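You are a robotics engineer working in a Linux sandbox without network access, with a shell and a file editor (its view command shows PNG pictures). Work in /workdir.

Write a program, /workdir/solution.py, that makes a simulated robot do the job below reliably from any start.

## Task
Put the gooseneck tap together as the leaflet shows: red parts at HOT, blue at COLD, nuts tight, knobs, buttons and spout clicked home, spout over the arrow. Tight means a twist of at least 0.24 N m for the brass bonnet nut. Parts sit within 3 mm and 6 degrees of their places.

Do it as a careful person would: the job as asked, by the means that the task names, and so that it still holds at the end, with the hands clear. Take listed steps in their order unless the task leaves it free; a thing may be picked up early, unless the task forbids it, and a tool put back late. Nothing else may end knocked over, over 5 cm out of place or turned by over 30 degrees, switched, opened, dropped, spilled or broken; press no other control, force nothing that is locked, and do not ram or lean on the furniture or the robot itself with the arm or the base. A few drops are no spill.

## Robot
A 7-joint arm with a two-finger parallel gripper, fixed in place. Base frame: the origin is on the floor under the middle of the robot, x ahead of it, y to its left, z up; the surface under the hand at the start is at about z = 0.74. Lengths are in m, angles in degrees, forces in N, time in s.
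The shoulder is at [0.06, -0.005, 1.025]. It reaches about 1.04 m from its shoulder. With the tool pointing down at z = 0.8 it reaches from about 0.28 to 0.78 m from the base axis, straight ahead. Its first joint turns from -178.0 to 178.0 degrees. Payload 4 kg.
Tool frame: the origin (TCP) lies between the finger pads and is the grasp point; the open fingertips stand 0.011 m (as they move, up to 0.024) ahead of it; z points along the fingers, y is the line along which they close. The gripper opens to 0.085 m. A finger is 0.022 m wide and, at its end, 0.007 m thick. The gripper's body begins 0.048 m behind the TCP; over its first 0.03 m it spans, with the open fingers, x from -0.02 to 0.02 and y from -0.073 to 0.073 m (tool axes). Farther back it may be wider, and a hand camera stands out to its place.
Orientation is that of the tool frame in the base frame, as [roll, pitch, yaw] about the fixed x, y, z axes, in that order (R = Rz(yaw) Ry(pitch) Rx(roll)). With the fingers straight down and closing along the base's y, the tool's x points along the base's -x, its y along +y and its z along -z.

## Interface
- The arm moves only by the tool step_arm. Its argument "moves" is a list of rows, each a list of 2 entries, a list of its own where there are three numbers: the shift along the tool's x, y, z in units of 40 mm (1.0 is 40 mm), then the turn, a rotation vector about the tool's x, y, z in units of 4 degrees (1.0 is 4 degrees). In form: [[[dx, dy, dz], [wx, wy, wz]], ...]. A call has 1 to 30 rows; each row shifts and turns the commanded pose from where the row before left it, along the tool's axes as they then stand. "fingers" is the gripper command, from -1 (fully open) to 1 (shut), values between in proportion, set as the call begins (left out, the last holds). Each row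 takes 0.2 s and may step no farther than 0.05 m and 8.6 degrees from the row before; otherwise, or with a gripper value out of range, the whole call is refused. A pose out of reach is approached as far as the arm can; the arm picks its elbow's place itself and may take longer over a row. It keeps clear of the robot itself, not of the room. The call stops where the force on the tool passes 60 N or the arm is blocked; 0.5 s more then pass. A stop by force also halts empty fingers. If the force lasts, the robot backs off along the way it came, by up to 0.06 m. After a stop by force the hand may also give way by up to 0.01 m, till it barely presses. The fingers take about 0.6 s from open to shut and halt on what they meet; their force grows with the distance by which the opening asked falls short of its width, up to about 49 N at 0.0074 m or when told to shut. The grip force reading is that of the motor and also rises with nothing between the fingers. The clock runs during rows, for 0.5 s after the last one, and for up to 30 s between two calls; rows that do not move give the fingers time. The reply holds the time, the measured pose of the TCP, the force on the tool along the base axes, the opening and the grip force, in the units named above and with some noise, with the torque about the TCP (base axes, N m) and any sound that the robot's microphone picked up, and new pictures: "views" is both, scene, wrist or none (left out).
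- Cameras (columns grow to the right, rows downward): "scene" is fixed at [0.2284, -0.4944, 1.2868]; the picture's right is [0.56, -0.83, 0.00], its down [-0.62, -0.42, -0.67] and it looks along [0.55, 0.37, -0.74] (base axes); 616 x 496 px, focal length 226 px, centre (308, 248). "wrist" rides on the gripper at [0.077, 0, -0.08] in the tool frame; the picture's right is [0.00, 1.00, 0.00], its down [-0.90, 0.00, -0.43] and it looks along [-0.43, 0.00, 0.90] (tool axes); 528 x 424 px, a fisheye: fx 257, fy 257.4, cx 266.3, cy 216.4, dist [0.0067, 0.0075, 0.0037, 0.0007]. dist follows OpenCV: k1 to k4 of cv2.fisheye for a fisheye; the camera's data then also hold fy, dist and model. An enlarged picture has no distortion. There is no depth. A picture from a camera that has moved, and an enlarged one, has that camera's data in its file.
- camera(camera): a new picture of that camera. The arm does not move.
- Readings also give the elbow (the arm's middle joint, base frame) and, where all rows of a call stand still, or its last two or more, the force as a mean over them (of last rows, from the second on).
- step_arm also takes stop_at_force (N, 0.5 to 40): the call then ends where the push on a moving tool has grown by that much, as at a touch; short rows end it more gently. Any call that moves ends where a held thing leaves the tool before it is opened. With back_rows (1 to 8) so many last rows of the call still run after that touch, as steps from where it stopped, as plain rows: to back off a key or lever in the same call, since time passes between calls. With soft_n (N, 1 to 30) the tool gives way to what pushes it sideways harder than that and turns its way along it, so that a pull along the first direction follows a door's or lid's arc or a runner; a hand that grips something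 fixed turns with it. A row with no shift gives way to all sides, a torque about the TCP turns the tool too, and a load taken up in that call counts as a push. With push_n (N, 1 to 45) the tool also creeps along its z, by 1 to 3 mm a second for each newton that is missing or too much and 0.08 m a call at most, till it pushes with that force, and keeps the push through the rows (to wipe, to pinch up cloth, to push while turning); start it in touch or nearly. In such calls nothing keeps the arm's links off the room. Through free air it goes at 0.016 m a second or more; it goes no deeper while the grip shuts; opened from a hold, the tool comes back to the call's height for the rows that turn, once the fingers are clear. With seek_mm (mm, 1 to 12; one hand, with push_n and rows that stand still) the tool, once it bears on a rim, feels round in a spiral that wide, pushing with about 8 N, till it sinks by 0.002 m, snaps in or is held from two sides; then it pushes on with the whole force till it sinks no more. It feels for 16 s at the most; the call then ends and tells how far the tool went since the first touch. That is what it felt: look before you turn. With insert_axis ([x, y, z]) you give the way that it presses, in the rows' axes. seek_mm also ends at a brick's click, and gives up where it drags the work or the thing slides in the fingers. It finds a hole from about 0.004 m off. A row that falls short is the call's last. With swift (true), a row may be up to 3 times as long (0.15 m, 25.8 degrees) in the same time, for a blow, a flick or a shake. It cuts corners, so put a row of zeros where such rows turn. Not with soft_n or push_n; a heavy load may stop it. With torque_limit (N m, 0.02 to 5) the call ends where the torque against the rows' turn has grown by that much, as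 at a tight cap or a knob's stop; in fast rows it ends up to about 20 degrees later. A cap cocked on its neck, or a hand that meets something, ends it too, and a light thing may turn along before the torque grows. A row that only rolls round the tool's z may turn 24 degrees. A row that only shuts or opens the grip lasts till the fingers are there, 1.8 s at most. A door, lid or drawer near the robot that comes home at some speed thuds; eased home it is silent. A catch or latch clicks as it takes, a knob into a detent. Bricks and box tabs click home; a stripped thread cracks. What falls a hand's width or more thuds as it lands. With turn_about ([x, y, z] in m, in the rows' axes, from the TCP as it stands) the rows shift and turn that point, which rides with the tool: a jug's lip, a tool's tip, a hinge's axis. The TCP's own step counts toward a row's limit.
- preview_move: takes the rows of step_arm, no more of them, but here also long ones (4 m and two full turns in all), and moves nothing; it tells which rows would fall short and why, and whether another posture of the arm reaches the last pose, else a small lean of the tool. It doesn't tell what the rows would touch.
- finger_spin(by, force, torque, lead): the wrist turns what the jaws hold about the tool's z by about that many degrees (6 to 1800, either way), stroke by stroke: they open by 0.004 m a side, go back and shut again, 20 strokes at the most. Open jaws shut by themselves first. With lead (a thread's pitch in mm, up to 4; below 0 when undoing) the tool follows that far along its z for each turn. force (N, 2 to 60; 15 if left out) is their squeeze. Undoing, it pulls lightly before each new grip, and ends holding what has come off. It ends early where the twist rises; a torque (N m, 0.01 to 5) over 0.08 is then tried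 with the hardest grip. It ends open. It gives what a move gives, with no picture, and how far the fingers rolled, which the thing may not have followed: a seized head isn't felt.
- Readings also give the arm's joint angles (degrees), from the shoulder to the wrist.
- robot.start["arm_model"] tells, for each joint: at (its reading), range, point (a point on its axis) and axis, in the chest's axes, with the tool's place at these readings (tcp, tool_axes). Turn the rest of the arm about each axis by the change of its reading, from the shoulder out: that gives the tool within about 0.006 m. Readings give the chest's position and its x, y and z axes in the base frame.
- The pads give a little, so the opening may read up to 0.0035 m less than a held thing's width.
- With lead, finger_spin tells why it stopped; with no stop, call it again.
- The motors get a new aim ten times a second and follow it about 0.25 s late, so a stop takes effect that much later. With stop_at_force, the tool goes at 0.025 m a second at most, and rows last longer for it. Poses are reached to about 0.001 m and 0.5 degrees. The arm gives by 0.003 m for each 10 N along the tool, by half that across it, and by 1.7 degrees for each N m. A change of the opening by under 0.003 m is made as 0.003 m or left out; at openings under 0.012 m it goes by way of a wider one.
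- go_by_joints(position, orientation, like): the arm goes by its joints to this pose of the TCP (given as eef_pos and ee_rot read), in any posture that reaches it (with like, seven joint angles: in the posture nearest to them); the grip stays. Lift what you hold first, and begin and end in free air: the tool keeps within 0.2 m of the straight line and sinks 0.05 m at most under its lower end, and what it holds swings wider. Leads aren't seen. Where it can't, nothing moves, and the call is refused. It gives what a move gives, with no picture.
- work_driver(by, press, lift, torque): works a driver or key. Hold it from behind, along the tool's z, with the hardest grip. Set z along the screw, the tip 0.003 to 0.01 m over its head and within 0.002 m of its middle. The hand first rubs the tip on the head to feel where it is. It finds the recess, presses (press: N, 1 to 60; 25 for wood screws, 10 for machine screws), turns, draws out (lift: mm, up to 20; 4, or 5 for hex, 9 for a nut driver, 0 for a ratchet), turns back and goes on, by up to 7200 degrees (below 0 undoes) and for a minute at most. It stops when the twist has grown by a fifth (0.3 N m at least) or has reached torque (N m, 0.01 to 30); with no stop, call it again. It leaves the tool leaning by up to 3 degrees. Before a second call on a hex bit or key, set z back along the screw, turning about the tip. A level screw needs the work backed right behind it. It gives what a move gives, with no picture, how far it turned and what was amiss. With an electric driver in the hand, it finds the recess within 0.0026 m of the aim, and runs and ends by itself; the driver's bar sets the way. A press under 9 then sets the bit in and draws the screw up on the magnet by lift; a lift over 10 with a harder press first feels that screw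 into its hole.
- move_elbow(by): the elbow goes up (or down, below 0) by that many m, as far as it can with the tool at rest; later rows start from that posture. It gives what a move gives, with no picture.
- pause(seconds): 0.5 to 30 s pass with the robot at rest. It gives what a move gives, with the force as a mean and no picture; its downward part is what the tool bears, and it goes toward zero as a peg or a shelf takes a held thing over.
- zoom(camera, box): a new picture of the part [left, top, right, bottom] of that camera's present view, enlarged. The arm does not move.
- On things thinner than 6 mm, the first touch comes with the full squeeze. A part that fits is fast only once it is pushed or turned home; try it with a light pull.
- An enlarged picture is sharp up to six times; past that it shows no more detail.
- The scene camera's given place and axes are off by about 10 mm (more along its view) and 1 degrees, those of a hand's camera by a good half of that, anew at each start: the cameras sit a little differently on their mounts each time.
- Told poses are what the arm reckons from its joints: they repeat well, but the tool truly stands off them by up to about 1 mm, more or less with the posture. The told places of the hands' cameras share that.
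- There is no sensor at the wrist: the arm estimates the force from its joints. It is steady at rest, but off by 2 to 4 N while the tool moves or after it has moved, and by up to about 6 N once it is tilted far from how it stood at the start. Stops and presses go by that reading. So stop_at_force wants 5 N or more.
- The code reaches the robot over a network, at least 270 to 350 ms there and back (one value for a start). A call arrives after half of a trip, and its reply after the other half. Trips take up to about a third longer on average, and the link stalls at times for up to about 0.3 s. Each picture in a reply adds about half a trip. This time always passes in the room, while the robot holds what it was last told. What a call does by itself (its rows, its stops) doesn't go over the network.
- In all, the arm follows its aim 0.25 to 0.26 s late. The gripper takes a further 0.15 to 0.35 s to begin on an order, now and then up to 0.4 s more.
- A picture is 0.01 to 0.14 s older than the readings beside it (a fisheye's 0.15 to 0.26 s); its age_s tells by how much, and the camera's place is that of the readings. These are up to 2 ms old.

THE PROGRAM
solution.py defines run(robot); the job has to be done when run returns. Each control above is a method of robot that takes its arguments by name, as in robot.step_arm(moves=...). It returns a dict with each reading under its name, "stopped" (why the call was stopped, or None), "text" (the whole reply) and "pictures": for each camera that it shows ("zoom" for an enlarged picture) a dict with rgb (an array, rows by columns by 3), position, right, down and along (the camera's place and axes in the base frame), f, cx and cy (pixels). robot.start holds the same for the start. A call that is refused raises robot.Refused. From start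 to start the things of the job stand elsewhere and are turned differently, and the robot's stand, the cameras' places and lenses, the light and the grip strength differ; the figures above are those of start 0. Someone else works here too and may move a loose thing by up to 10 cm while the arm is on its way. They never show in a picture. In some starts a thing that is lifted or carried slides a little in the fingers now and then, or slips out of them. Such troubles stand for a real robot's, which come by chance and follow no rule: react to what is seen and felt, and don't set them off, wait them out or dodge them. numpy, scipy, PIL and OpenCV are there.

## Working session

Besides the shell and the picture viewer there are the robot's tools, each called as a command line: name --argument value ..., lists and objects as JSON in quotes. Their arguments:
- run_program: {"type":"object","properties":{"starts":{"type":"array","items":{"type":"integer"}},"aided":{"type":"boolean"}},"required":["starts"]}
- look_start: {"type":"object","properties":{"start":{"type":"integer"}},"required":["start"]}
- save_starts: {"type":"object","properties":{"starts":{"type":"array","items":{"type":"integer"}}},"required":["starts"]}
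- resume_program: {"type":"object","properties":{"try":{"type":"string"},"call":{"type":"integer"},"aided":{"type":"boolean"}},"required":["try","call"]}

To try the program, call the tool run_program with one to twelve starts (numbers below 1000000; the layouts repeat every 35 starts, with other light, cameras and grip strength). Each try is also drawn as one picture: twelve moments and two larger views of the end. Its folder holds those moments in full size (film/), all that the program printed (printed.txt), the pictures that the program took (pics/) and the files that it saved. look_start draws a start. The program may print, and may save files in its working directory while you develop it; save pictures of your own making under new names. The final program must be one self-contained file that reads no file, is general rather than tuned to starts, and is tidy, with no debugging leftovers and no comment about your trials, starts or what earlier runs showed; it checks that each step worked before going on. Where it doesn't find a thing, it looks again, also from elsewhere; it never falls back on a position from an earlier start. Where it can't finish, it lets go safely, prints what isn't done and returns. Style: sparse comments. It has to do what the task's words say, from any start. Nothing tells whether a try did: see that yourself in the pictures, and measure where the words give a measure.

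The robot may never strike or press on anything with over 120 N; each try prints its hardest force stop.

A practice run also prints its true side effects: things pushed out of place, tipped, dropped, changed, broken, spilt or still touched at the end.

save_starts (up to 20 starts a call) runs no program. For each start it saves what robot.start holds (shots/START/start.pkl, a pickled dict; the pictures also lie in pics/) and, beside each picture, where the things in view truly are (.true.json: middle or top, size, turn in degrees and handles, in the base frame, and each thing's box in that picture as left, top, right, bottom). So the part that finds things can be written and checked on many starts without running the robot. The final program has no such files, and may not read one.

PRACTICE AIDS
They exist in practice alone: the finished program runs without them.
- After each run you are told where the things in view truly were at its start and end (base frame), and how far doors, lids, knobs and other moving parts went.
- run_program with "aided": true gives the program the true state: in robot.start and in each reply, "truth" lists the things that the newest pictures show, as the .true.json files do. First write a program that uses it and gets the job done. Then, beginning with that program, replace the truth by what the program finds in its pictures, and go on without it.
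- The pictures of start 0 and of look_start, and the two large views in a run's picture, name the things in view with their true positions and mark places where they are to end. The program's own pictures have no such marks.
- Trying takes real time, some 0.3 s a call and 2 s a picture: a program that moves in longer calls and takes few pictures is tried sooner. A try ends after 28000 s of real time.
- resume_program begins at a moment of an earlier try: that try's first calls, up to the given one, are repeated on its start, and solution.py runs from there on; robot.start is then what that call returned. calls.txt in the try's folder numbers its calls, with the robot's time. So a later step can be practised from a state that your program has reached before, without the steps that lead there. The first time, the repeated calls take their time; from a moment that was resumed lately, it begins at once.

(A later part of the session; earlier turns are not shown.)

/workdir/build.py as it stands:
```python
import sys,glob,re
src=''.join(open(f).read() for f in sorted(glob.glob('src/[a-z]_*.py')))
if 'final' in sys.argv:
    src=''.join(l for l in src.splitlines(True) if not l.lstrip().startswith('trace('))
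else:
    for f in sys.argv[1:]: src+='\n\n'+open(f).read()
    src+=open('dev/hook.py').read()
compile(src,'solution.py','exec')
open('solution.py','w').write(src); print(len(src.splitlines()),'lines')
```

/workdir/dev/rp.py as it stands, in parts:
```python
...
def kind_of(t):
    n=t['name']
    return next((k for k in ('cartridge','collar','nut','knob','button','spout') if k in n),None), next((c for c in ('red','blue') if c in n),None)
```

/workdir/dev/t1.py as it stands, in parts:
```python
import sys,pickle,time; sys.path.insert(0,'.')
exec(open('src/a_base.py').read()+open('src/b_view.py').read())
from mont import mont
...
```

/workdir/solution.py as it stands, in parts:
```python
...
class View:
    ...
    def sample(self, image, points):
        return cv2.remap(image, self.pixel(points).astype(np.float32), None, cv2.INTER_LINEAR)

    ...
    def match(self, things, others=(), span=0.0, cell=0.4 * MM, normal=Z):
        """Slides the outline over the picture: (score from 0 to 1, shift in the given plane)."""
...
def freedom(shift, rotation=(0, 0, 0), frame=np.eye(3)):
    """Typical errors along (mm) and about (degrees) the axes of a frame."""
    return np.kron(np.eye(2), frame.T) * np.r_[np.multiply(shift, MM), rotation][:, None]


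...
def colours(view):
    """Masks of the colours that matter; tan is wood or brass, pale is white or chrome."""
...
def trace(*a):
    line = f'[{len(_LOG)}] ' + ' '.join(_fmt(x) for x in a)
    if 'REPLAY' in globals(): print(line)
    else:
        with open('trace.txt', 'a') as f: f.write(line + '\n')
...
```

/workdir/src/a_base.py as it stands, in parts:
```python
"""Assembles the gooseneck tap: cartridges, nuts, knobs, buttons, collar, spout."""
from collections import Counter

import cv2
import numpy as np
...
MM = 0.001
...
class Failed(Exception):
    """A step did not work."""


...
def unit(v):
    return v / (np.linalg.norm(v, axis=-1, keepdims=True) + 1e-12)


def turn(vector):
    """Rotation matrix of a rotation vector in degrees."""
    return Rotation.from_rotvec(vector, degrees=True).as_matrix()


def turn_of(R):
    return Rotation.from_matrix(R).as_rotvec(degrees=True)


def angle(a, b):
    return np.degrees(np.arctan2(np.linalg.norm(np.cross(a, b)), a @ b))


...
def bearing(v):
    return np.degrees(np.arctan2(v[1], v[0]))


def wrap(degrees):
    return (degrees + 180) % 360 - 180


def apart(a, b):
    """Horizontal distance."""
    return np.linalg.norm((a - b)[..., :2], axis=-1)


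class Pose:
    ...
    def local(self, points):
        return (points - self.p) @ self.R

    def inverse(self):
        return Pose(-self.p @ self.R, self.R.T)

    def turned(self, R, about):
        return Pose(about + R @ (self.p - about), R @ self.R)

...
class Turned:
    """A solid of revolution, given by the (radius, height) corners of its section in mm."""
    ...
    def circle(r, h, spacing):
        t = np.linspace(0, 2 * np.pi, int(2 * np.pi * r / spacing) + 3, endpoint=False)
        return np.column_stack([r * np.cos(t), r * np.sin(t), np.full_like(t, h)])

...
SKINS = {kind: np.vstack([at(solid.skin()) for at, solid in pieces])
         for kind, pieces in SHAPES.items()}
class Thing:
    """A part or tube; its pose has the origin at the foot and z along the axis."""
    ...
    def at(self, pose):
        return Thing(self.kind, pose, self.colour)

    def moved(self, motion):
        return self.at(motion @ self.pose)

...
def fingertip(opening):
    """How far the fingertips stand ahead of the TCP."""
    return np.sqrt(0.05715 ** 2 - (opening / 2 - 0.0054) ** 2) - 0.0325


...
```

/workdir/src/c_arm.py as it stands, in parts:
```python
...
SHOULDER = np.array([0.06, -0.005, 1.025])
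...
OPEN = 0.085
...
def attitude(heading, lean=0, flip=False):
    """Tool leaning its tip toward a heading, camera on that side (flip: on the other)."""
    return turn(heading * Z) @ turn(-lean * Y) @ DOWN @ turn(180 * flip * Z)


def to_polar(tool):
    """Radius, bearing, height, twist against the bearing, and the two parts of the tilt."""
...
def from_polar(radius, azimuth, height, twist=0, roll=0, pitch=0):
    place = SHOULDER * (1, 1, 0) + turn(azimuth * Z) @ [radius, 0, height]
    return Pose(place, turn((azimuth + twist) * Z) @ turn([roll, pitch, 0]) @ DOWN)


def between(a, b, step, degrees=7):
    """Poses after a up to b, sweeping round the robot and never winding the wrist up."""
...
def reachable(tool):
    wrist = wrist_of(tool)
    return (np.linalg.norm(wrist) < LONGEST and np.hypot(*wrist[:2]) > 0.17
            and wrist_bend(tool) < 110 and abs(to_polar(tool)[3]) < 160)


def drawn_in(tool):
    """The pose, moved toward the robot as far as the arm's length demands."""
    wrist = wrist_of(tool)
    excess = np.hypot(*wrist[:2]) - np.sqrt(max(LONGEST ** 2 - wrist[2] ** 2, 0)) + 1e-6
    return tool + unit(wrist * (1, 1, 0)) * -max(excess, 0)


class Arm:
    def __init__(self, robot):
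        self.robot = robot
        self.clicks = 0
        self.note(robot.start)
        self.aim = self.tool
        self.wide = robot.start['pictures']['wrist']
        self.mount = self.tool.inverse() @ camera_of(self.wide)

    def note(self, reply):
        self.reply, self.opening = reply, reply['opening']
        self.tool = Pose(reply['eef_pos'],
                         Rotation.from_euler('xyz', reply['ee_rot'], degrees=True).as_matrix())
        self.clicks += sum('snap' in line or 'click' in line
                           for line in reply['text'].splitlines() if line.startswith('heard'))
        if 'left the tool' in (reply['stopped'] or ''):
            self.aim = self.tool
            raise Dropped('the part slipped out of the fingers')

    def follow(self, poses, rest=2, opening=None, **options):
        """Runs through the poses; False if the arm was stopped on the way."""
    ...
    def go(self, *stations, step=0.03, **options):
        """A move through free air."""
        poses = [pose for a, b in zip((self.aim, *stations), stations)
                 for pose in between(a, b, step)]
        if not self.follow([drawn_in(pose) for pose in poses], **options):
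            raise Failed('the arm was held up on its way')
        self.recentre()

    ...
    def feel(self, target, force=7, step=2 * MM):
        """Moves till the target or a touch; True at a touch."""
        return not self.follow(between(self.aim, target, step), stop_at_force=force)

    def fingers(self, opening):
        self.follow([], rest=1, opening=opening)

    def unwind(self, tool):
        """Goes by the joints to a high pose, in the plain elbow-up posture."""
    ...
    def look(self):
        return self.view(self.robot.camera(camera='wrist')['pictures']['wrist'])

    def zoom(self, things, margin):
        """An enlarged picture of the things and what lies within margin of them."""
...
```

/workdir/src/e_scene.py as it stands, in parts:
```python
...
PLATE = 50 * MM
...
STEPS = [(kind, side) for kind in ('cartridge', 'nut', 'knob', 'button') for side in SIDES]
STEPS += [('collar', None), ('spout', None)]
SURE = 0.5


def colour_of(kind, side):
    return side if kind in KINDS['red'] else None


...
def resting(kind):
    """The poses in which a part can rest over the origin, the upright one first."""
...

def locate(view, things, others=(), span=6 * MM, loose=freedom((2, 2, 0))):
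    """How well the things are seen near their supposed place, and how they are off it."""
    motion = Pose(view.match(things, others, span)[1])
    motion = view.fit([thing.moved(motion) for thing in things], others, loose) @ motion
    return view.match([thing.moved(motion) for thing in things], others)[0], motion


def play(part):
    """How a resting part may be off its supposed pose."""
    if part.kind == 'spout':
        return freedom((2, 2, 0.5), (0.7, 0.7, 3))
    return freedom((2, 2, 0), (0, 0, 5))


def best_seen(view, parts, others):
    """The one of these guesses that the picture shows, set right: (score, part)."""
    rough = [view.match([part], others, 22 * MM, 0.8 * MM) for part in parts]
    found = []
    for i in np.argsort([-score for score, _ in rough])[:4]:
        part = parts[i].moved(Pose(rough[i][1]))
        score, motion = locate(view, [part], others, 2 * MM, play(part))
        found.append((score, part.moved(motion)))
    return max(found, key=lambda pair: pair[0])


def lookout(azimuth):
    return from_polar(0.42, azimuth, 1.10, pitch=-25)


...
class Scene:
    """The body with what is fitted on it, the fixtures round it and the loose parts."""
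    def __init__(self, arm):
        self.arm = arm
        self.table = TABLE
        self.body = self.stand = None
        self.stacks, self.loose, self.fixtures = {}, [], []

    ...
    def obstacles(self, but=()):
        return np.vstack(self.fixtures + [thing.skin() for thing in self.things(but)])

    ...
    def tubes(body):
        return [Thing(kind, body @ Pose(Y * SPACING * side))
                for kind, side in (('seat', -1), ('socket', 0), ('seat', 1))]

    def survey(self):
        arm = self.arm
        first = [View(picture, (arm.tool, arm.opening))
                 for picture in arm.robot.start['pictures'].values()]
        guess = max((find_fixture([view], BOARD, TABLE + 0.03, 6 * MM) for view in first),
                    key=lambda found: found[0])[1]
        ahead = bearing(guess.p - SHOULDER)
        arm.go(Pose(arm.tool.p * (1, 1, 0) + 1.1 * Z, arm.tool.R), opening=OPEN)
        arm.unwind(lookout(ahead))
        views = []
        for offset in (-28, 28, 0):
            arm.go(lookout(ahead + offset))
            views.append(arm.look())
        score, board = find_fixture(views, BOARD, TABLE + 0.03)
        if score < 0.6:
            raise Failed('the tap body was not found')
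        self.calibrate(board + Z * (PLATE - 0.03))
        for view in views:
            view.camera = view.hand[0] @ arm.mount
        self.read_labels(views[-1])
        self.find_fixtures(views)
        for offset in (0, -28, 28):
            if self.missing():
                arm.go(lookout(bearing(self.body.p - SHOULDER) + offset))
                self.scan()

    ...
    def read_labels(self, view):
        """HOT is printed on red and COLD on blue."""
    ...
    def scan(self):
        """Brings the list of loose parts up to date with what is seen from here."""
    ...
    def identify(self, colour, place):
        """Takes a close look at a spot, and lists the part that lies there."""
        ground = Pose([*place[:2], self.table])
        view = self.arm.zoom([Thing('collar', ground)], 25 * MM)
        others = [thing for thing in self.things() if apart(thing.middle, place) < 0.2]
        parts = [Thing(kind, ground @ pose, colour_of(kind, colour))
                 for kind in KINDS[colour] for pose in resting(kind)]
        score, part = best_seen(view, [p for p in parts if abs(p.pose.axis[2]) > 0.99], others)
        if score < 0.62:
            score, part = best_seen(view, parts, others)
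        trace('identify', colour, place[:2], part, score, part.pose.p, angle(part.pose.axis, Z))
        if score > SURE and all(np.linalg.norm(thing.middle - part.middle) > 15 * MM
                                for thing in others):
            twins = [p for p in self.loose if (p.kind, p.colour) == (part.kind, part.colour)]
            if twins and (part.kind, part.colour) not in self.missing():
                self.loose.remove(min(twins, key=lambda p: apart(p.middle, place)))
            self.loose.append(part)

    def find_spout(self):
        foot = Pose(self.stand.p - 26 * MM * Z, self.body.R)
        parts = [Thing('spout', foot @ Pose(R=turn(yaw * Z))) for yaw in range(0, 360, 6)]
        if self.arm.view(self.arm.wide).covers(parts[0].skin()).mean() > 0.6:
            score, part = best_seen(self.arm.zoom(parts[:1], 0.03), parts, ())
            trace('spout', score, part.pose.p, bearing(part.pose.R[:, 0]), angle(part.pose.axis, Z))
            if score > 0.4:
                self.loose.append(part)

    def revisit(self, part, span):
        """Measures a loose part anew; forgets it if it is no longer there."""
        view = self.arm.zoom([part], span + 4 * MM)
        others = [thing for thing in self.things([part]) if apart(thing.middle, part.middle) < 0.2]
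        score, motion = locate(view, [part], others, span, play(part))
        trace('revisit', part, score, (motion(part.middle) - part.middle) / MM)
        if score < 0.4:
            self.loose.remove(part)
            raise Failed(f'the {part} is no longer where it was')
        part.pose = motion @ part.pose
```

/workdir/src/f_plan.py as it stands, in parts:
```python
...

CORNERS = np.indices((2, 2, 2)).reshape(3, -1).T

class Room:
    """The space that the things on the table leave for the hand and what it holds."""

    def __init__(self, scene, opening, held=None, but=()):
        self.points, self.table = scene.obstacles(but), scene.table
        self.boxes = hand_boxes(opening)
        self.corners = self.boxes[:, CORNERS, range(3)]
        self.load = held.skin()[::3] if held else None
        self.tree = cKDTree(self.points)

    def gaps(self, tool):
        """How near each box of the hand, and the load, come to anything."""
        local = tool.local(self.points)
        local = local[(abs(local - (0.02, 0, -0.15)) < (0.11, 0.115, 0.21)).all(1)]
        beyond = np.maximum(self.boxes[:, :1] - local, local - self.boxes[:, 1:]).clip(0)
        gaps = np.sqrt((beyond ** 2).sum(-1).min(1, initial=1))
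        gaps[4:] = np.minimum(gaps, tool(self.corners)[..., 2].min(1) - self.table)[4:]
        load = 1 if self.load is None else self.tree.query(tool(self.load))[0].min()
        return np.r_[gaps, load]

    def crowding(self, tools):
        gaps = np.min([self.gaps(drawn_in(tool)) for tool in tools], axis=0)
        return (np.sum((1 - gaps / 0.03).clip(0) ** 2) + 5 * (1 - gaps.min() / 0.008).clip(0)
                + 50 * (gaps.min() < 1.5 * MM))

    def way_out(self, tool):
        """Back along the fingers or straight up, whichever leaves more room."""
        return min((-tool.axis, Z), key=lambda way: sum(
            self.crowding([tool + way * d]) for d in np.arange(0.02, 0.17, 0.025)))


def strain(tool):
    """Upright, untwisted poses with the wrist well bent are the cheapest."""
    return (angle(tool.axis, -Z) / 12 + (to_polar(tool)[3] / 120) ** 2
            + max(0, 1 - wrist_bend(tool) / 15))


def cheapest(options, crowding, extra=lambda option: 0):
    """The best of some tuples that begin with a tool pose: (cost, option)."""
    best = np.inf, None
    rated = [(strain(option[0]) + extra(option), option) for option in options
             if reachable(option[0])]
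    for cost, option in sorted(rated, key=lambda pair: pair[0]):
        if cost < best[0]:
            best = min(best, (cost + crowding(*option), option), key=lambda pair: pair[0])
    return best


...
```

```bash
cd /workdir && ls -l --time-style=full-iso runs/019_start*/log.pkl runs/019_start*/solution.py | awk '{print $5,$7,$9}'; python3 - <<'E'
s=open('src/c_arm.py').read()
s=s.replace('''        self.clicks = 0
''','''        self.clicks, self.held = 0, None
''')
s=s.replace('''        if 'left the tool' in (reply['stopped'] or ''):
            self.aim = self.tool
''','''        if self.held and 'left the tool' in (reply['stopped'] or ''):
            self.aim, self.held = self.tool, None
''')
s=s.replace('''class Arm:
''','''class Arm:
    """The robot's controls; held is the part in the fingers, posed in the tool frame."""

''')
open('src/c_arm.py','w').write(s)

s=open('src/f_plan.py').read()
s=s[:s.index("def cheapest(")]
s=s.replace('''        load = 1 if self.load is None else self.tree.query(tool(self.load))[0].min()
        return np.r_[gaps, load]
''','''        if self.load is None:
            return gaps
        load = tool(self.load)
        return np.r_[gaps, min(self.tree.query(load)[0].min(), load[:, 2].min() - self.table)]
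''')
s=s.replace('''    def __init__(self, scene, opening, held=None, but=()):
        self.points, self.table = scene.obstacles(but), scene.table
''','''    def __init__(self, points, table, opening, held=None):
        self.points, self.table = points, table
''')
s+='''def cheapest(options, crowding):
    """The best of some (tool pose, cost, note), with strain and crowding added to the cost."""
    best = None, BLOCKED, None
    rated = [(tool, cost + strain(tool), note) for tool, cost, note in options if reachable(tool)]
    for tool, cost, note in sorted(rated, key=lambda option: option[1]):
        if cost < best[1]:
            best = min(best, (tool, cost + crowding(tool), note), key=lambda option: option[1])
    return best


# ---------------------------------------------------------------- grasps

# In mm: the width between the pads, the stretch of the axis where the part is that wide,
# and how far over its foot the pads have to stay for it to be fitted.
GRIPS = dict(cartridge=(9, 28, 50, 27), nut=(36, 1, 13, 3), knob=(46, 8, 25, 8),
             button=(24, 7, 13, 7), collar=(50, 0, 8, 3), spout=(19, 81, 101, 50))
LEANS = range(-35, 61, 5)


def width_of(part):
    return GRIPS[part.kind][0] * MM


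def bite(part, R, ups, fitting):
    """Lays the pads well on the part, clear of whatever it rests on when one of ups is up.

    Gives the tool pose and a cost that grows as the pads cover less of the part.
    """
    width, low, high, floor = np.multiply(GRIPS[part.kind], MM)
    tip, skin = fingertip(width), part.skin()
    waist = part.pose(Z * np.linspace(low, high, 8)[:, None])
    x, z = np.mgrid[-12:12.1:1, -8:36:0.5].reshape(2, -1) * MM
    places = waist.mean(0) - np.outer(x, R[:, 0]) - np.outer(z, R[:, 2])
    ends = np.array([(a, b * (width / 2 + 0.018), tip) for a in (-0.011, 0.011) for b in (-1, 1)])
    floors = [(up, (skin @ up).min() + 2.5 * MM) for up in ups]
    if fitting or part.kind == 'cartridge':
        floors.append((part.pose.axis, part.pose.p @ part.pose.axis + floor))
    clear = np.all([places @ up + (ends @ R.T @ up).min() >= level for up, level in floors], 0)
    across, _, deep = ((waist - waist.mean(0)) @ R).T
    inside = np.minimum(0.011 - abs(across + x[:, None]), tip - deep - z[:, None])
    worth = (inside / 0.004).clip(0, 1).mean(1) * clear - 2 * np.hypot(3 * x, z)
    best = worth.argmax()
    return Pose(places[best], R), 12 * max(0, 0.45 - worth[best]) + BLOCKED * (worth[best] < 0.1)


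def fitting_grasps(part):
    """Grasps with which the part can be taken straight to its place."""
    if part.kind == 'spout':
        ways = [(attitude(side * off, -lean), abs(lean - 47) / 6 + 5 * (off < 55))
                for side in (-1, 1) for off in range(0, 111, 10) for lean in (40, 47, 54)]
    else:
        ways = [(attitude(heading, lean), abs(lean) / 30 + (lean < 0))
                for heading in range(0, 360, 10) for lean in LEANS if lean <= 45]
    for R, extra in ways:
        R = part.pose.R @ R
        if R[2, 2] < -0.47 and abs(R[2, 1]) < 0.3:
            tool, cost = bite(part, R, [Z], True)
            yield tool, cost + extra, None


def turning_grasps(part):
    """Grasps with which a fallen part can be set down better; the note is its tilt then."""
    axis = part.pose.axis
    lying = angle(resting(part.kind)[-1].axis, Z)
    headings = range(0, 360, 15) if abs(axis[2]) > 0.97 else bearing(axis) + np.array([0, 180])
    for heading, lean in product(headings, LEANS):
        R = attitude(heading, lean)
        for tilt in (lying, -lying) if part.kind == 'spout' else (0, lying, -lying):
            wanted = lean_for(R.T @ axis, tilt)
            later = np.clip(wanted, LEANS[0], LEANS[-1])
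            if abs(wanted - later) < 10 and (part.kind != 'spout' or abs(later - lean) < 30):
                tool, cost = bite(part, R, [Z, R @ attitude(0, later)[2]], False)
                yield tool, cost + abs(wanted - later) / 3 + abs(later) / 12 + 15 * bool(tilt), tilt


def lean_for(axis, tilt):
    """The lean of the tool that gives this tilt to an axis fixed in the tool frame."""
    return wrap(np.degrees(np.arctan2(axis[0], -axis[2])) - tilt)
'''
s=s.replace("CORNERS = np.indices","BLOCKED = 50\nCORNERS = np.indices").replace("+ 50 * (gaps.min()","+ BLOCKED * (gaps.min()")
open('src/f_plan.py','w').write(s)
s=open('src/a_base.py').read()
s=s.replace("from collections import Counter\n","from collections import Counter\nfrom itertools import product\n")
open('src/a_base.py','w').write(s)

s=open('src/e_scene.py').read()
s=s.replace('''def best_seen(view, parts, others):
    """The one of these guesses that the picture shows, set right: (score, part)."""
    rough = [view.match([part], others, 22 * MM, 0.8 * MM) for part in parts]
''','''def best_seen(view, parts, others, loose, span=22 * MM, normal=Z):
    """The one of these guesses that the picture shows, set right: (score, part)."""
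    rough = [view.match([part], others, span, 0.8 * MM, normal) for part in parts]
''')
s=s.replace("score, motion = locate(view, [part], others, 2 * MM, play(part))\n        found","score, motion = locate(view, [part], others, 1.5 * MM, loose, normal)\n        found")
s=s.replace("def locate(view, things, others=(), span=6 * MM, loose=freedom((2, 2, 0))):","def locate(view, things, others=(), span=6 * MM, loose=RESTING, normal=Z):")
s=s.replace("motion = Pose(view.match(things, others, span)[1])","motion = Pose(view.match(things, others, span, normal=normal)[1])")
s=s.replace('''def play(part):
    """How a resting part may be off its supposed pose."""
    if part.kind == 'spout':
        return freedom((2, 2, 0.5), (0.7, 0.7, 3))
    return freedom((2, 2, 0), (0, 0, 5))


''','')
s=s.replace("SURE = 0.5\n","SURE = 0.5\nRESTING = freedom((2, 2, 0), (0, 0, 5))\nWOBBLY = freedom((2, 2, 0.5), (0.7, 0.7, 3))\n")
s=s.replace("score, part = best_seen(view, [p for p in parts if abs(p.pose.axis[2]) > 0.99], others)","standing = [part for part in parts if abs(part.pose.axis[2]) > 0.99]\n        score, part = best_seen(view, standing, others, RESTING)")
s=s.replace("best_seen(view, parts, others)","best_seen(view, parts, others, RESTING)")
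s=s.replace("parts, ())","parts, (), WOBBLY)")
s=s.replace("score, motion = locate(view, [part], others, span, play(part))","score, motion = locate(view, [part], others, span, RESTING)")
s=s.replace('''        self.read_labels(views[-1])
''','''        self.views = views
        self.read_labels(views[-1])
''')
s=s.replace("        self.stacks, self.loose, self.fixtures = {}, [], []","        self.stacks, self.loose, self.fixtures, self.views = {}, [], [], []")
s+='''
    def free_spots(self):
        """Bare places on the table between the robot and the body."""
        spots = self.body([(x, y, -PLATE) for x in np.arange(0.12, 0.27, 0.035)
                           for y in np.arange(-0.28, 0.29, 0.04)])
        ring = spots[:, None] + Turned.circle(0.08, 0, 0.03)
        bare = np.max([view.sample(colours(view)['table'], ring) for view in self.views], 0)
        gaps = cKDTree(self.obstacles()[:, :2]).query(spots[:, :2])[0]
        good = bare.mean(1) > 0.85
        return spots[good], gaps[good]
'''
open('src/e_scene.py','w').write(s)
E
cat > src/g_job.py <<'E'


# ---------------------------------------------------------------- the job

# Height of each part's foot over the plate, in mm: when set on, and when home.
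HEIGHTS = dict(cartridge=(2, 2), nut=(18, 12), knob=(30.5, 29.3), button=(55.5, 55), collar=(0, 0),
               spout=(4, 4))
SLACK = 20 * MM
NUT_TORQUE = 0.42


class Job:
    def __init__(self, robot):
        self.arm = Arm(robot)
        self.scene = Scene(self.arm)

    def room(self, opening, but=(), also=np.zeros((0, 3))):
        points = np.vstack([self.scene.obstacles(but), also])
        return Room(points, self.scene.table, opening, self.arm.held)

    def travel(self, goal, opening=None):
        """Goes to the goal by the lowest way that is free."""
        arm, start = self.arm, self.arm.aim
        room = self.room(max(arm.opening, opening or 0))
        ways = [(start, self.room(arm.opening).way_out(start)), (goal, room.way_out(goal))]
        lowest = self.scene.table + (0.03 if apart(start.p, goal.p) < 0.05 else 0.08)
        for level in np.arange(max(lowest, min(start.p[2], goal.p[2])), 1.13, 0.02):
            up, over = (tool + way * max(level - tool.p[2], 0) / way[2] for tool, way in ways)
            if all(room.gaps(drawn_in(tool)).min() > 15 * MM for tool in between(up, over, 0.02)):
                break
        if up.p[2] > start.p[2]:
            arm.go(up, rest=0)
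        arm.go(over, goal, opening=opening)

    def straighten_arm(self):
        joints = self.arm.reply['joint angles']
        if joints[5] < 10 or abs(joints[4]) > 80 or abs(joints[2]) > 60:
            trace('unwinding', joints)
            high = lookout(bearing(self.arm.aim.p - SHOULDER))
            self.travel(high)
            self.arm.unwind(high)

    def overlook(self, point, distance, twists=range(-90, 91, 15)):
        """Brings the camera over a point."""
        room, ahead = self.room(OPEN), bearing(point - SHOULDER)
        attitudes = [from_polar(0, ahead, 0, twist).R for twist in twists]
        attitudes = [turn(turn(ahead * Z) @ Y * -lean) @ R for R in attitudes
                     for lean in range(0, 41, 10)]
        tool, _, _ = cheapest([(Pose(point - R @ [0.02, 0, distance], R), 0, None)
                               for R in attitudes], lambda tool: room.crowding([tool]))
        self.travel(tool or lookout(ahead), OPEN)

    def find(self, kind, colour):
        """The loose parts of that kind; if none is known, the table is searched."""
        scene = self.scene
        ahead = bearing(scene.body.p - SHOULDER)
        for offset in (0, -28, 28, -14, 14, 42, -42, None):
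            parts = [part for part in scene.loose if (part.kind, part.colour) == (kind, colour)]
            if parts:
                return parts
            if offset is not None:
                self.travel(lookout(ahead + offset), OPEN)
                scene.scan()
        raise GivenUp(f'no {Thing(kind, Pose(), colour)} was found')

    def seat(self, kind, side, home=False):
        """The pose of a part on the body."""
        return self.scene.stacks[side][0].pose + Z * HEIGHTS[kind][home] * MM

    def plan_grasp(self, part, side):
        """The best grasp: (tool pose, cost, tilt at which to set the part down or None)."""
        opening = width_of(part) + SLACK
        arch = part.pose(SKINS[part.kind][SKINS[part.kind][:, 0] > 0.03])
        room = self.room(opening, [part], arch)
        there = self.room(opening, [part, *self.scene.stacks[side]])
        onto = self.seat(part.kind, side) @ part.pose.inverse()

        def at_part(tool):
            return room.crowding([tool + tool.axis * -d for d in (0, 0.025, 0.05, 0.08)])

        def at_both(tool):
            if part.kind != 'spout':
                return at_part(tool)
            later = onto @ tool
            return (at_part(tool) + BLOCKED * (not reachable(later))
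                    + there.crowding([later, later + later.axis * -0.04, later + Z * 0.04]))

        plans = [cheapest(fitting_grasps(part), at_both)]
        if not part.upright:
            plans.append(cheapest(turning_grasps(part), at_part))
        return min(plans, key=lambda plan: plan[1])

    def pick(self, kind, side):
        """Takes a part up; gives the tilt at which it has to be set down first, if any."""
        arm, scene = self.arm, self.scene
        self.straighten_arm()
        plans = [(*self.plan_grasp(part, side), part)
                 for part in self.find(kind, colour_of(kind, side))]
        tool, cost, tilt, part = min(plans, key=lambda plan: plan[1])
        if not tool:
            scene.loose.remove(part)
            raise Failed(f'there is no room to take the {part}')
        trace('pick', part, part.pose.p, angle(part.pose.axis, Z), 'cost', cost, to_polar(tool)[3:].round(0), tilt)
        opening, back = width_of(part) + SLACK, Pose(Z * -0.06)
        grip, planned = part.pose.inverse() @ tool, part.middle
        self.travel(tool @ back, opening)
        scene.scan()
        if part in scene.loose:
            scene.revisit(part, 15 * MM)
        if part not in scene.loose or apart(part.middle, planned) > 10 * MM:
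            raise Failed(f'the {part} has been moved')
        try:
            arm.go(part.pose @ grip @ Pose(Z * -0.05), rest=0)
            if arm.feel(part.pose @ grip, 9, 5 * MM):
                raise Failed('the fingers met something')
            scene.revisit(part, 5 * MM)
            if np.linalg.norm((part.pose @ grip).p - arm.tool.p) > MM:
                arm.go(part.pose @ grip)
            arm.fingers(0)
            trace('gripped', arm.opening / MM, arm.reply['joint angles'])
            if abs(arm.opening - width_of(part) + MM) > 3 * MM:
                raise Failed(f'the fingers did not close on the {part}')
        except Failed:
            arm.fingers(opening)
            arm.go(arm.aim @ back)
            raise
        scene.loose.remove(part)
        arm.held = part.moved(arm.tool.inverse())
        arm.go(arm.aim + Z * 0.04, step=0.012, rest=0)
        return tilt

    def measure_held(self, others=()):
        """Finds how the part sits in the fingers now, for it may have slid or swung."""
        arm = self.arm
        tool, part = arm.tool, arm.held.moved(arm.tool)
        view = arm.zoom([part, *others], 10 * MM)
        ray = unit(part.middle - view.camera.p)
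        loose = freedom((2, 0.5, 2), (0.3, 3, 0.3), tool.R)
        score, motion = locate(view, [part], others, 1.5 * MM, loose, ray)
        swings = [part.at(part.pose.turned(turn(tool.R[:, 1] * swing), tool.p) + ray * depth)
                  for swing in range(-30, 31, 5) for depth in (-0.008, 0, 0.008)]
        rival, slid = best_seen(view, swings, others, loose, 12 * MM, ray)
        seen = slid if rival > score + 0.05 else part.moved(motion)
        trace('held', part, score, rival, tool.R.T @ (seen.middle - part.middle) / MM, tool.R.T @ turn_of(seen.pose.R @ part.pose.R.T))
        if max(score, rival) < 0.4:
            raise Failed(f'the {part} is not seen in the fingers')
        arm.held = seen.moved(tool.inverse())
        return view

    def let_go(self):
        arm = self.arm
        arm.held = None
        arm.fingers(arm.opening + 14 * MM)
        arm.go(arm.aim @ Pose(Z * -0.06), step=0.015)

    def set_down(self, tilt):
        """Puts the held part on a free spot of the table, with its axis at that tilt."""
        arm, scene = self.arm, self.scene
        room = self.room(arm.opening + 14 * MM)

        def placed(spot, heading):
            lean = np.clip(lean_for(arm.held.pose.axis, tilt), LEANS[0] - 3, LEANS[-1] + 3)
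            part = arm.held.moved(Pose(R=attitude(heading, lean)))
            shift = np.r_[-part.skin().mean(0)[:2], -part.skin()[:, 2].min()]
            return Pose(spot + shift, attitude(heading, lean))

        options = []
        for (spot, gap), heading in product(zip(*scene.free_spots()), range(0, 360, 20)):
            tool = placed(spot, heading)
            outward = tool.R @ arm.held.pose.axis @ unit((spot - SHOULDER) * (1, 1, 0))
            cost = 8 * max(0, 1 - gap / 0.12) + 20 * max(0, outward + 0.1) * bool(tilt)
            options.append((tool, cost + 3 * apart(spot, arm.tool.p), (spot, heading)))
        tool, cost, note = cheapest(options, lambda tool: room.crowding(
            [tool + Z * 0.008, tool @ Pose(Z * -0.06)]))
        if not tool:
            raise GivenUp('there is no free spot on the table')
        trace('set down', arm.held, tilt, note[0], 'cost', cost, to_polar(tool)[3:].round(0))
        self.travel(tool + Z * 0.025)
        try:
            self.measure_held()
        except Failed:
            pass
        tool = placed(*note)
        arm.go(tool + Z * 0.015)
        arm.feel(tool + Z * -2 * MM)
        part = arm.held.moved(arm.tool)
        trace('down', angle(part.pose.axis, Z), (part.skin()[:, 2].min() - scene.table) / MM, arm.reply['joint angles'])
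        self.let_go()
        self.look_for(part.middle, 0.12)

    def look_for(self, point, distance):
        self.overlook(np.r_[point[:2], self.scene.table], distance)
        self.scene.scan()

    def insert(self, side):
        """Lowers the held part onto its place and lets go of it."""
        arm, stack, kind = self.arm, self.scene.stacks[side], self.arm.held.kind
        seat = self.seat(kind, side)
        lift = Z * (max(thing.top[2] for thing in stack) + 8 * MM - seat.p[2])
        room = self.room(arm.opening + 14 * MM, stack)

        def hover(tool):
            return tool + lift + unit(tool.R[:, 0] * (1, 1, 0)) * -0.045 * (kind != 'spout')

        seats = [seat @ Pose(R=turn(yaw * Z)) for yaw in range(0, 1 if kind == 'spout' else 360, 10)]
        tool, cost, seat = cheapest(
            [(seat @ arm.held.pose.inverse(), 0, seat) for seat in seats],
            lambda tool: room.crowding([tool + Z * 0.008, hover(tool), tool @ Pose(Z * -0.04)])
            + BLOCKED * (not reachable(tool + lift)))
        if not tool:
            raise Failed(f'there is no room to fit the {arm.held}')
        trace('insert', arm.held, 'cost', cost, to_polar(tool)[3:].round(0))
        self.travel(hover(tool))
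        view = self.measure_held(stack)
        score, motion = locate(view, stack, [arm.held.moved(arm.tool)], 3 * MM, freedom((2, 2, 0)))
        trace('target', score, (motion(seat.p) - seat.p) / MM, arm.reply['joint angles'])
        if score < 0.35:
            raise Failed(f'the place for the {arm.held} is not seen')
        tool = motion @ seat @ arm.held.pose.inverse()
        arm.go(tool + lift, step=0.015)
        touched = arm.feel(tool + Z * -4 * MM)
        high = arm.tool(arm.held.pose.p)[2] - seat.p[2]
        trace('inserted', touched, high / MM, (arm.tool.p - tool.p) / MM)
        if high > 2.5 * MM:
            arm.go(tool + lift)
            raise Failed(f'the {arm.held} did not go in')
        stack.append(arm.held.at(seat))
        self.let_go()
        self.confirm(side)

    def confirm(self, side):
        """Checks that the top part of a stack is seen where it belongs."""
        *below, part = self.scene.stacks[side]
        view = self.arm.zoom([part], 12 * MM)
        score, motion = locate(view, [part], below, 3 * MM, WOBBLY if part.kind == 'spout' else RESTING)
        off = motion(part.middle) - part.middle
        trace('confirm', part, score, off / MM, turn_of(motion.R).round(1))

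    def over(self, side, point, opening):
        """The best upright tool pose at a point of a stack."""
        room = self.room(opening, self.scene.stacks[side])
        tool, _, _ = cheapest([(Pose(point, attitude(yaw)), 0, None) for yaw in range(0, 360, 10)],
                              lambda tool: room.crowding([tool, tool + Z * 0.04]))
        if not tool:
            raise Failed('there is no room over the body')
        return tool

    def tighten(self, side):
        arm, nut = self.arm, self.scene.stacks[side][-1]
        opening = width_of(nut) + SLACK
        tool = self.over(side, nut.pose(Z * (3 * MM + fingertip(width_of(nut)))), opening)
        self.travel(tool + Z * 0.03, opening)
        if arm.feel(tool, 9, 5 * MM):
            raise Failed('the fingers met something')
        for _ in range(4):
            arm.note(arm.robot.finger_spin(by=1800, force=15, torque=NUT_TORQUE, lead=1.5))
            arm.aim = arm.tool
            trace('spin', (arm.tool.p - tool.p) / MM, [l for l in arm.reply['text'].splitlines() if 'roll' in l])
            if 'torque asked' in arm.reply['text']:
                break
        else:
            raise Failed('the nut does not get tight')
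        nut.pose = self.seat('nut', side, home=True)
        arm.follow(between(arm.aim, arm.aim + Z * 0.06, 0.02))

    def press(self, tool):
        """Pushes down from a touch near that pose, harder and harder, till it clicks."""
        arm, clicks = self.arm, self.arm.clicks
        idle = np.array(arm.reply['wrist_force'])
        arm.feel(tool + Z * -4 * MM)
        touch, top = arm.tool, arm.aim.p[2]
        while arm.clicks == clicks and top - arm.aim.p[2] < 0.05:
            force = arm.reply['wrist_force'] - idle
            step = np.r_[force[:2] * 0.1, -4] * MM
            if force[2] > 50 or not arm.follow(between(arm.aim, arm.aim + step, 2.5 * MM)):
                break
        trace('pressed', arm.clicks - clicks, (touch.p - tool.p) / MM, (arm.tool.p - tool.p) / MM, 'deep', (top - arm.aim.p[2]) / MM, np.array(arm.reply['wrist_force']) - idle)
        arm.follow(between(arm.aim, Pose(arm.tool.p, tool.R) + Z * MM, 6 * MM), rest=1)
        return arm.clicks > clicks

    def click_in(self, side):
        arm, part = self.arm, self.scene.stacks[side][-1]
        opening = 22 * MM if part.kind == 'knob' else 0
        tool = self.over(side, part.top + Z * fingertip(opening), opening)
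        self.travel(tool + Z * 0.03, opening)
        arm.go(tool + Z * 5 * MM)
        clicked = self.press(tool)
        arm.follow(between(arm.aim, tool + Z * 0.01, 0.01), rest=0)
        arm.go(tool + Z * 0.04)
        if not clicked:
            raise Failed(f'the {part} did not click home')
        part.pose = self.seat(part.kind, side, home=True)

    def click_spout(self):
        arm, spout = self.arm, self.scene.stacks[None][-1]
        self.straighten_arm()
        tool = Pose(spout.pose(Z * 0.132), attitude(bearing(-spout.pose.R[:, 0])))
        self.travel(tool + Z * 0.075, 0.045)
        self.confirm(None)
        if arm.feel(tool, 9, 5 * MM):
            raise Failed('the fingers met something')
        arm.fingers(0)
        self.confirm(None)
        clicked = self.press(tool)
        arm.fingers(0.045)
        arm.go(tool + Z * 0.075)
        if not clicked:
            raise Failed('the spout did not click home')

    def fit(self, kind, side):
        arm, misses = self.arm, 0
        for _ in range(12):
            try:
                if self.scene.stacks[side][-1].kind != kind:
                    tilt = (0 if misses % 2 == 0 else None) if arm.held else self.pick(kind, side)
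                    if tilt is not None:
                        self.set_down(tilt)
                        continue
                    self.insert(side)
                if kind == 'nut':
                    self.tighten(side)
                elif kind in ('knob', 'button'):
                    self.click_in(side)
                elif kind == 'spout':
                    self.click_spout()
                return self.confirm(side)
            except Failed as problem:
                print(f'{kind}: {problem}')
                trace('PROBLEM', problem)
                misses = misses + 1 if arm.held else 0
                if isinstance(problem, Dropped):
                    self.look_for(arm.tool.p, 0.2)
        raise GivenUp(f'the {kind} is not fitted')


def run(robot):
    job = Job(robot)
    try:
        job.scene.survey()
        for kind, side in STEPS:
            job.fit(kind, side)
        job.travel(lookout(bearing(job.scene.body.p - SHOULDER)), OPEN)
        job.arm.look()
        print('The tap is assembled.')
    except (Failed, GivenUp) as problem:
        print(problem)
E
python3 - <<'E'
s=open('/workdir/src/a_base.py').read()
s=s.replace('''    """A step did not work."""
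''','''    """A step did not work; it may be tried again."""


class GivenUp(Exception):
    """The job can't be finished."""
''')
open('/workdir/src/a_base.py','w').write(s)
E
cd /workdir; python3 build.py && cat > dev/t8.py <<'E'
exec(open('dev/rp.py').read())
D=pickle.load(open('tmp/D.pkl','rb'))
class A: held=None
def mk(d):
    job=Job.__new__(Job); job.arm=A(); sc=job.scene=Scene(None); sc.fixtures=d['fix']; sc.body=Pose(*d['body']); a,b,c=sc.tubes(sc.body); sc.stacks={'red':[a],'blue':[c],None:[b]}
    for t in d['truth']:
        k,col=kind_of(t)
        if k=='spout': sc.loose.append(Thing(k,Pose((np.array(t['centre'])-0.0517*sc.body.R[:,0])*(1,1,0)+0.744*Z,sc.body.R)))
        elif k: sc.loose.append(Thing(k,Pose(np.array(t['centre'])*(1,1,0)+0.74*Z),col))
    return job,sc
def sl(tool): return np.degrees(np.arctan2(tool.R[2,0],-tool.R[2,2]))
for s,d in list(D.items())[:4]:
    job,sc=mk(d); o=[]; t0=time.time()
    for k,side in STEPS:
        ps=[p for p in sc.loose if (p.kind,p.colour)==(k,colour_of(k,side))]
        tool,cost,tilt,p=min(((*job.plan_grasp(p,side),p) for p in ps),key=lambda x:x[1])
        o.append(f'{k[:3]} {cost:.1f} l{sl(tool):.0f} t{to_polar(tool)[3]:.0f} h{(tool.p[2]-fingertip(width_of(p))-p.pose.p[2])*1e3:.1f}' if tool else k+' NONE')
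        if k=='spout' and tool: o.append(f'off{wrap(bearing(tool.axis)-bearing(p.pose.R[:,0])):.0f} {tool.local(p.pose(Z*0.091))}')
        sc.loose.remove(p); sc.stacks[side].append(p.at(job.seat(k,side,True)))
    print(s,' | '.join(o),round(time.time()-t0))
job,sc=mk(D[3]); sc.loose=[]
for k in GRIPS:
    ps=resting(k); print(k,sorted({round(angle(p.axis,Z)) for p in ps}))
    for pose in ps[1:2]+ps[-30::4]:
        p=Thing(k,Pose([0.55,-0.2,0.74])@pose); sc.loose=[p]; t0=time.time()
        tool,cost,tilt=job.plan_grasp(p,None if k in('spout','collar') else 'red')
        print(f'   [{angle(pose.axis,Z):.0f} {bearing(pose.axis):.0f}: c{cost:.0f} l{sl(tool):.0f} t{to_polar(tool)[3]:.0f} ->{tilt if tilt is None else round(tilt)}]' if tool else 'NONE',end='')
    print(round(time.time()-t0,1))
E
python3 dev/t8.py
```

```text
31337901 08:47:31.418055978 runs/019_start0/log.pkl
58298 08:36:14.068625306 runs/019_start0/solution.py
8882429 08:37:44.874984845 runs/019_start19/log.pkl
58298 08:36:12.835935954 runs/019_start19/solution.py
18186677 08:46:31.426053448 runs/019_start2/log.pkl
58298 08:36:14.090981872 runs/019_start2/solution.py
1421 lines
0 car 0.0 l0 t5 h27.4 | car 1.2 l10 t4 h28.7 | nut 0.0 l0 t-0 h3.3 | nut 0.0 l0 t1 h3.3 | kno 0.0 l0 t-2 h8.1 | kno 2.4 l10 t-68 h9.6 | but 0.0 l0 t3 h7.2 | but 0.0 l0 t1 h7.2 | col 2.9 l5 t-1 h3.9 | spo 6.3 l-47 t140 h66.5 | off100 [-0.  0.  0.] 5
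1 car 0.2 l0 t-44 h27.4 | car 1.2 l10 t-2 h28.7 | nut 0.0 l0 t3 h3.3 | nut 0.1 l0 t-3 h3.3 | kno 0.0 l0 t-2 h8.1 | kno 0.8 l5 t-38 h8.9 | but 0.0 l0 t-1 h7.2 | but 0.0 l0 t-2 h7.2 | col 1.7 l0 t-4 h3.3 | spo 5.1 l-47 t111 h66.5 | off80 [0. 0. 0.] 4
2 car 0.0 l0 t0 h27.4 | car 0.0 l0 t-3 h27.4 | nut 0.0 l0 t-4 h3.3 | nut 2.3 l20 t-2 h5.4 | kno 0.0 l0 t3 h8.1 | kno 0.0 l0 t-5 h8.1 | but 0.0 l0 t-5 h7.2 | but 0.0 l0 t5 h7.2 | col 6.2 l-10 t-4 h4.7 | spo 5.0 l-47 t108 h66.5 | off80 [ 0.  0. -0.] 6
3 car 0.0 l0 t2 h27.4 | car 1.2 l10 t-3 h28.7 | nut 0.0 l0 t-4 h3.3 | nut 0.4 l0 t64 h3.3 | kno 0.0 l0 t1 h8.1 | kno 0.0 l0 t-2 h8.1 | but 0.0 l0 t-5 h7.2 | but 0.0 l0 t1 h7.2 | col 1.7 l0 t-4 h3.3 | spo 4.8 l-47 t92 h66.5 | off80 [-0. -0.  0.] 4
cartridge [0, 82, 106, 180]
   [180 -90: c22 l-10 t-8 ->106]   [106 -0: c15 l0 t21 ->106]   [106 48: c15 l0 t68 ->106]   [106 96: c15 l0 t-63 ->-106]   [106 144: c15 l0 t-15 ->-106]   [106 -168: c15 l0 t34 ->-106]   [106 -120: c15 l0 t83 ->-106]   [106 -72: c15 l0 t-49 ->106]   [106 -24: c15 l0 t-2 ->106]0.0
nut [0, 89, 180]
   [180 -90: c23 l-35 t-8 ->89]   [89 -0: c7 l-30 t21 ->0]   [89 48: c6 l-44 t68 ->None]   [89 96: c6 l-44 t116 ->None]   [89 144: c8 l54 t-15 ->None]   [89 -168: c7 l-44 t-145 ->None]   [89 -120: c6 l-44 t-96 ->None]   [89 -72: c6 l-44 t-49 ->None]   [89 -24: c7 l-30 t-2 ->0]0.1
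knob [0, 89, 117, 180]
   [180 -90: c23 l-35 t-8 ->89]   [89 -0: c7 l-30 t21 ->0]   [89 48: c6 l-44 t68 ->None]   [89 96: c6 l-44 t116 ->None]   [89 144: c7 l54 t-15 ->None]   [89 -168: c7 l-44 t-145 ->None]   [89 -120: c6 l-44 t-97 ->None]   [89 -72: c5 l-44 t-49 ->None]   [89 -24: c7 l-35 t-2 ->0]0.1
button [0, 64, 90, 180]
NONE   [64 -0: c4 l-19 t21 ->None]   [64 48: c4 l-19 t68 ->None]   [64 96: c5 l-19 t116 ->None]   [64 144: c5 l30 t-15 ->0]   [64 -168: c5 l-19 t-145 ->None]   [64 -120: c5 l-19 t-96 ->None]   [64 -72: c4 l-19 t-49 ->None]   [64 -24: c4 l-19 t-2 ->None]0.1
collar [0, 90, 104, 180]
   [180 -90: c21 l-35 t-8 ->104]   [104 -0: c11 l-35 t22 ->0]   [104 48: c11 l-35 t69 ->0]   [104 96: c12 l60 t-63 ->0]   [104 144: c11 l60 t-15 ->0]   [104 -168: c11 l60 t34 ->0]   [104 -120: c12 l-35 t-98 ->0]   [104 -72: c11 l-35 t-50 ->0]   [104 -24: c11 l-35 t-2 ->0]0.0
spout [93]
   [93 -78: c5 l46 t128 ->None]   [93 90: c4 l46 t-67 ->None]   [93 138: c4 l46 t-15 ->None]   [93 -174: c4 l46 t33 ->None]   [93 -126: c4 l46 t78 ->None]   [93 -78: c6 l39 t122 ->None]   [93 -30: c15 l0 t-14 ->93]   [93 18: c6 l46 t-145 ->None]   [93 66: c5 l46 t-94 ->None]0.1
```

```bash
cd /workdir && python3 - <<'E'
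s=open('src/f_plan.py').read()
s=s.replace('''    lying = angle(resting(part.kind)[-1].axis, Z)
''','''    lying = LYING[part.kind]
''')
s=s.replace("LEANS = range(-35, 61, 5)\n","LYING = dict(cartridge=82, nut=90, knob=90, button=90, collar=104, spout=93)\nLEANS = range(-35, 61, 5)\n")
s=s.replace("collar=(50, 0, 8, 3)","collar=(50, 2, 8, 3)").replace("abs(wanted - later) < 10","abs(wanted - later) < 12")
open('src/f_plan.py','w').write(s)
E
sed -i 's/list(D.items())\[:4\]/list(D.items())[:0]/' dev/t8.py; python3 dev/t8.py | grep -A1 -E "^(button|cart)"; python3 build.py
```

```text
cartridge [0, 82, 106, 180]
   [180 -90: c24 l-35 t-8 ->82]   [106 -0: c17 l-10 t21 ->82]   [106 48: c17 l-10 t68 ->82]   [106 96: c17 l0 t-63 ->-82]   [106 144: c17 l0 t-15 ->-82]   [106 -168: c17 l0 t34 ->-82]   [106 -120: c17 l0 t83 ->-82]   [106 -72: c17 l-10 t-49 ->82]   [106 -24: c17 l-10 t-2 ->82]0.0
--
button [0, 64, 90, 180]
NONE   [64 -0: c4 l-19 t21 ->None]   [64 48: c4 l-19 t68 ->None]   [64 96: c5 l-19 t116 ->None]   [64 144: c5 l30 t-15 ->0]   [64 -168: c5 l-19 t-145 ->None]   [64 -120: c5 l-19 t-96 ->None]   [64 -72: c4 l-19 t-49 ->None]   [64 -24: c4 l-19 t-2 ->None]0.1
1422 lines
```

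```bash
cd /workdir && python3 - <<'E'
s=open('src/f_plan.py').read()
s=s.replace('''def bite(part, R, ups, fitting):
    """Lays the pads well on the part, clear of whatever it rests on when one of ups is up.

    Gives the tool pose and a cost that grows as the pads cover less of the part.
    """''','''def bite(part, R, floors, fitting):
    """Lays the pads well on the part, over floors given as (up, height over its lowest point).

    Gives the tool pose and a cost that grows as the pads cover less of the part.
    """''')
s=s.replace("floors = [(up, (skin @ up).min() + 2.5 * MM) for up in ups]","floors = [(up, (skin @ up).min() + height) for up, height in floors]")
s=s.replace("bite(part, R, [Z], True)","bite(part, R, [(Z, 2.5 * MM)], True)")
s=s.replace('''                tool, cost = bite(part, R, [Z, R @ attitude(0, later)[2]], False)
''','''                floors = [(Z, 2 * MM), (R @ attitude(0, later)[2], -MM if tilt else 2 * MM)]
                tool, cost = bite(part, R, floors, False)
''')
open('src/f_plan.py','w').write(s)
E
python3 dev/t8.py | grep -A1 -E "^(button|nut)"; python3 build.py
```

```text
nut [0, 89, 180]
   [180 -90: c22 l-30 t-8 ->90]   [89 -0: c7 l-30 t21 ->0]   [89 48: c6 l-44 t68 ->None]   [89 96: c6 l-44 t116 ->None]   [89 144: c8 l55 t-15 ->0]   [89 -168: c7 l-44 t-145 ->None]   [89 -120: c6 l-44 t-96 ->None]   [89 -72: c6 l-44 t-49 ->None]   [89 -24: c7 l-30 t-2 ->0]0.1
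--
button [0, 64, 90, 180]
   [180 -90: c24 l55 t-9 ->-90]   [64 -0: c4 l-19 t21 ->None]   [64 48: c4 l-19 t68 ->None]   [64 96: c5 l-19 t116 ->None]   [64 144: c5 l30 t-15 ->0]   [64 -168: c5 l-19 t-145 ->None]   [64 -120: c5 l-19 t-96 ->None]   [64 -72: c4 l-19 t-49 ->None]   [64 -24: c4 l-19 t-2 ->None]0.1
1423 lines
```

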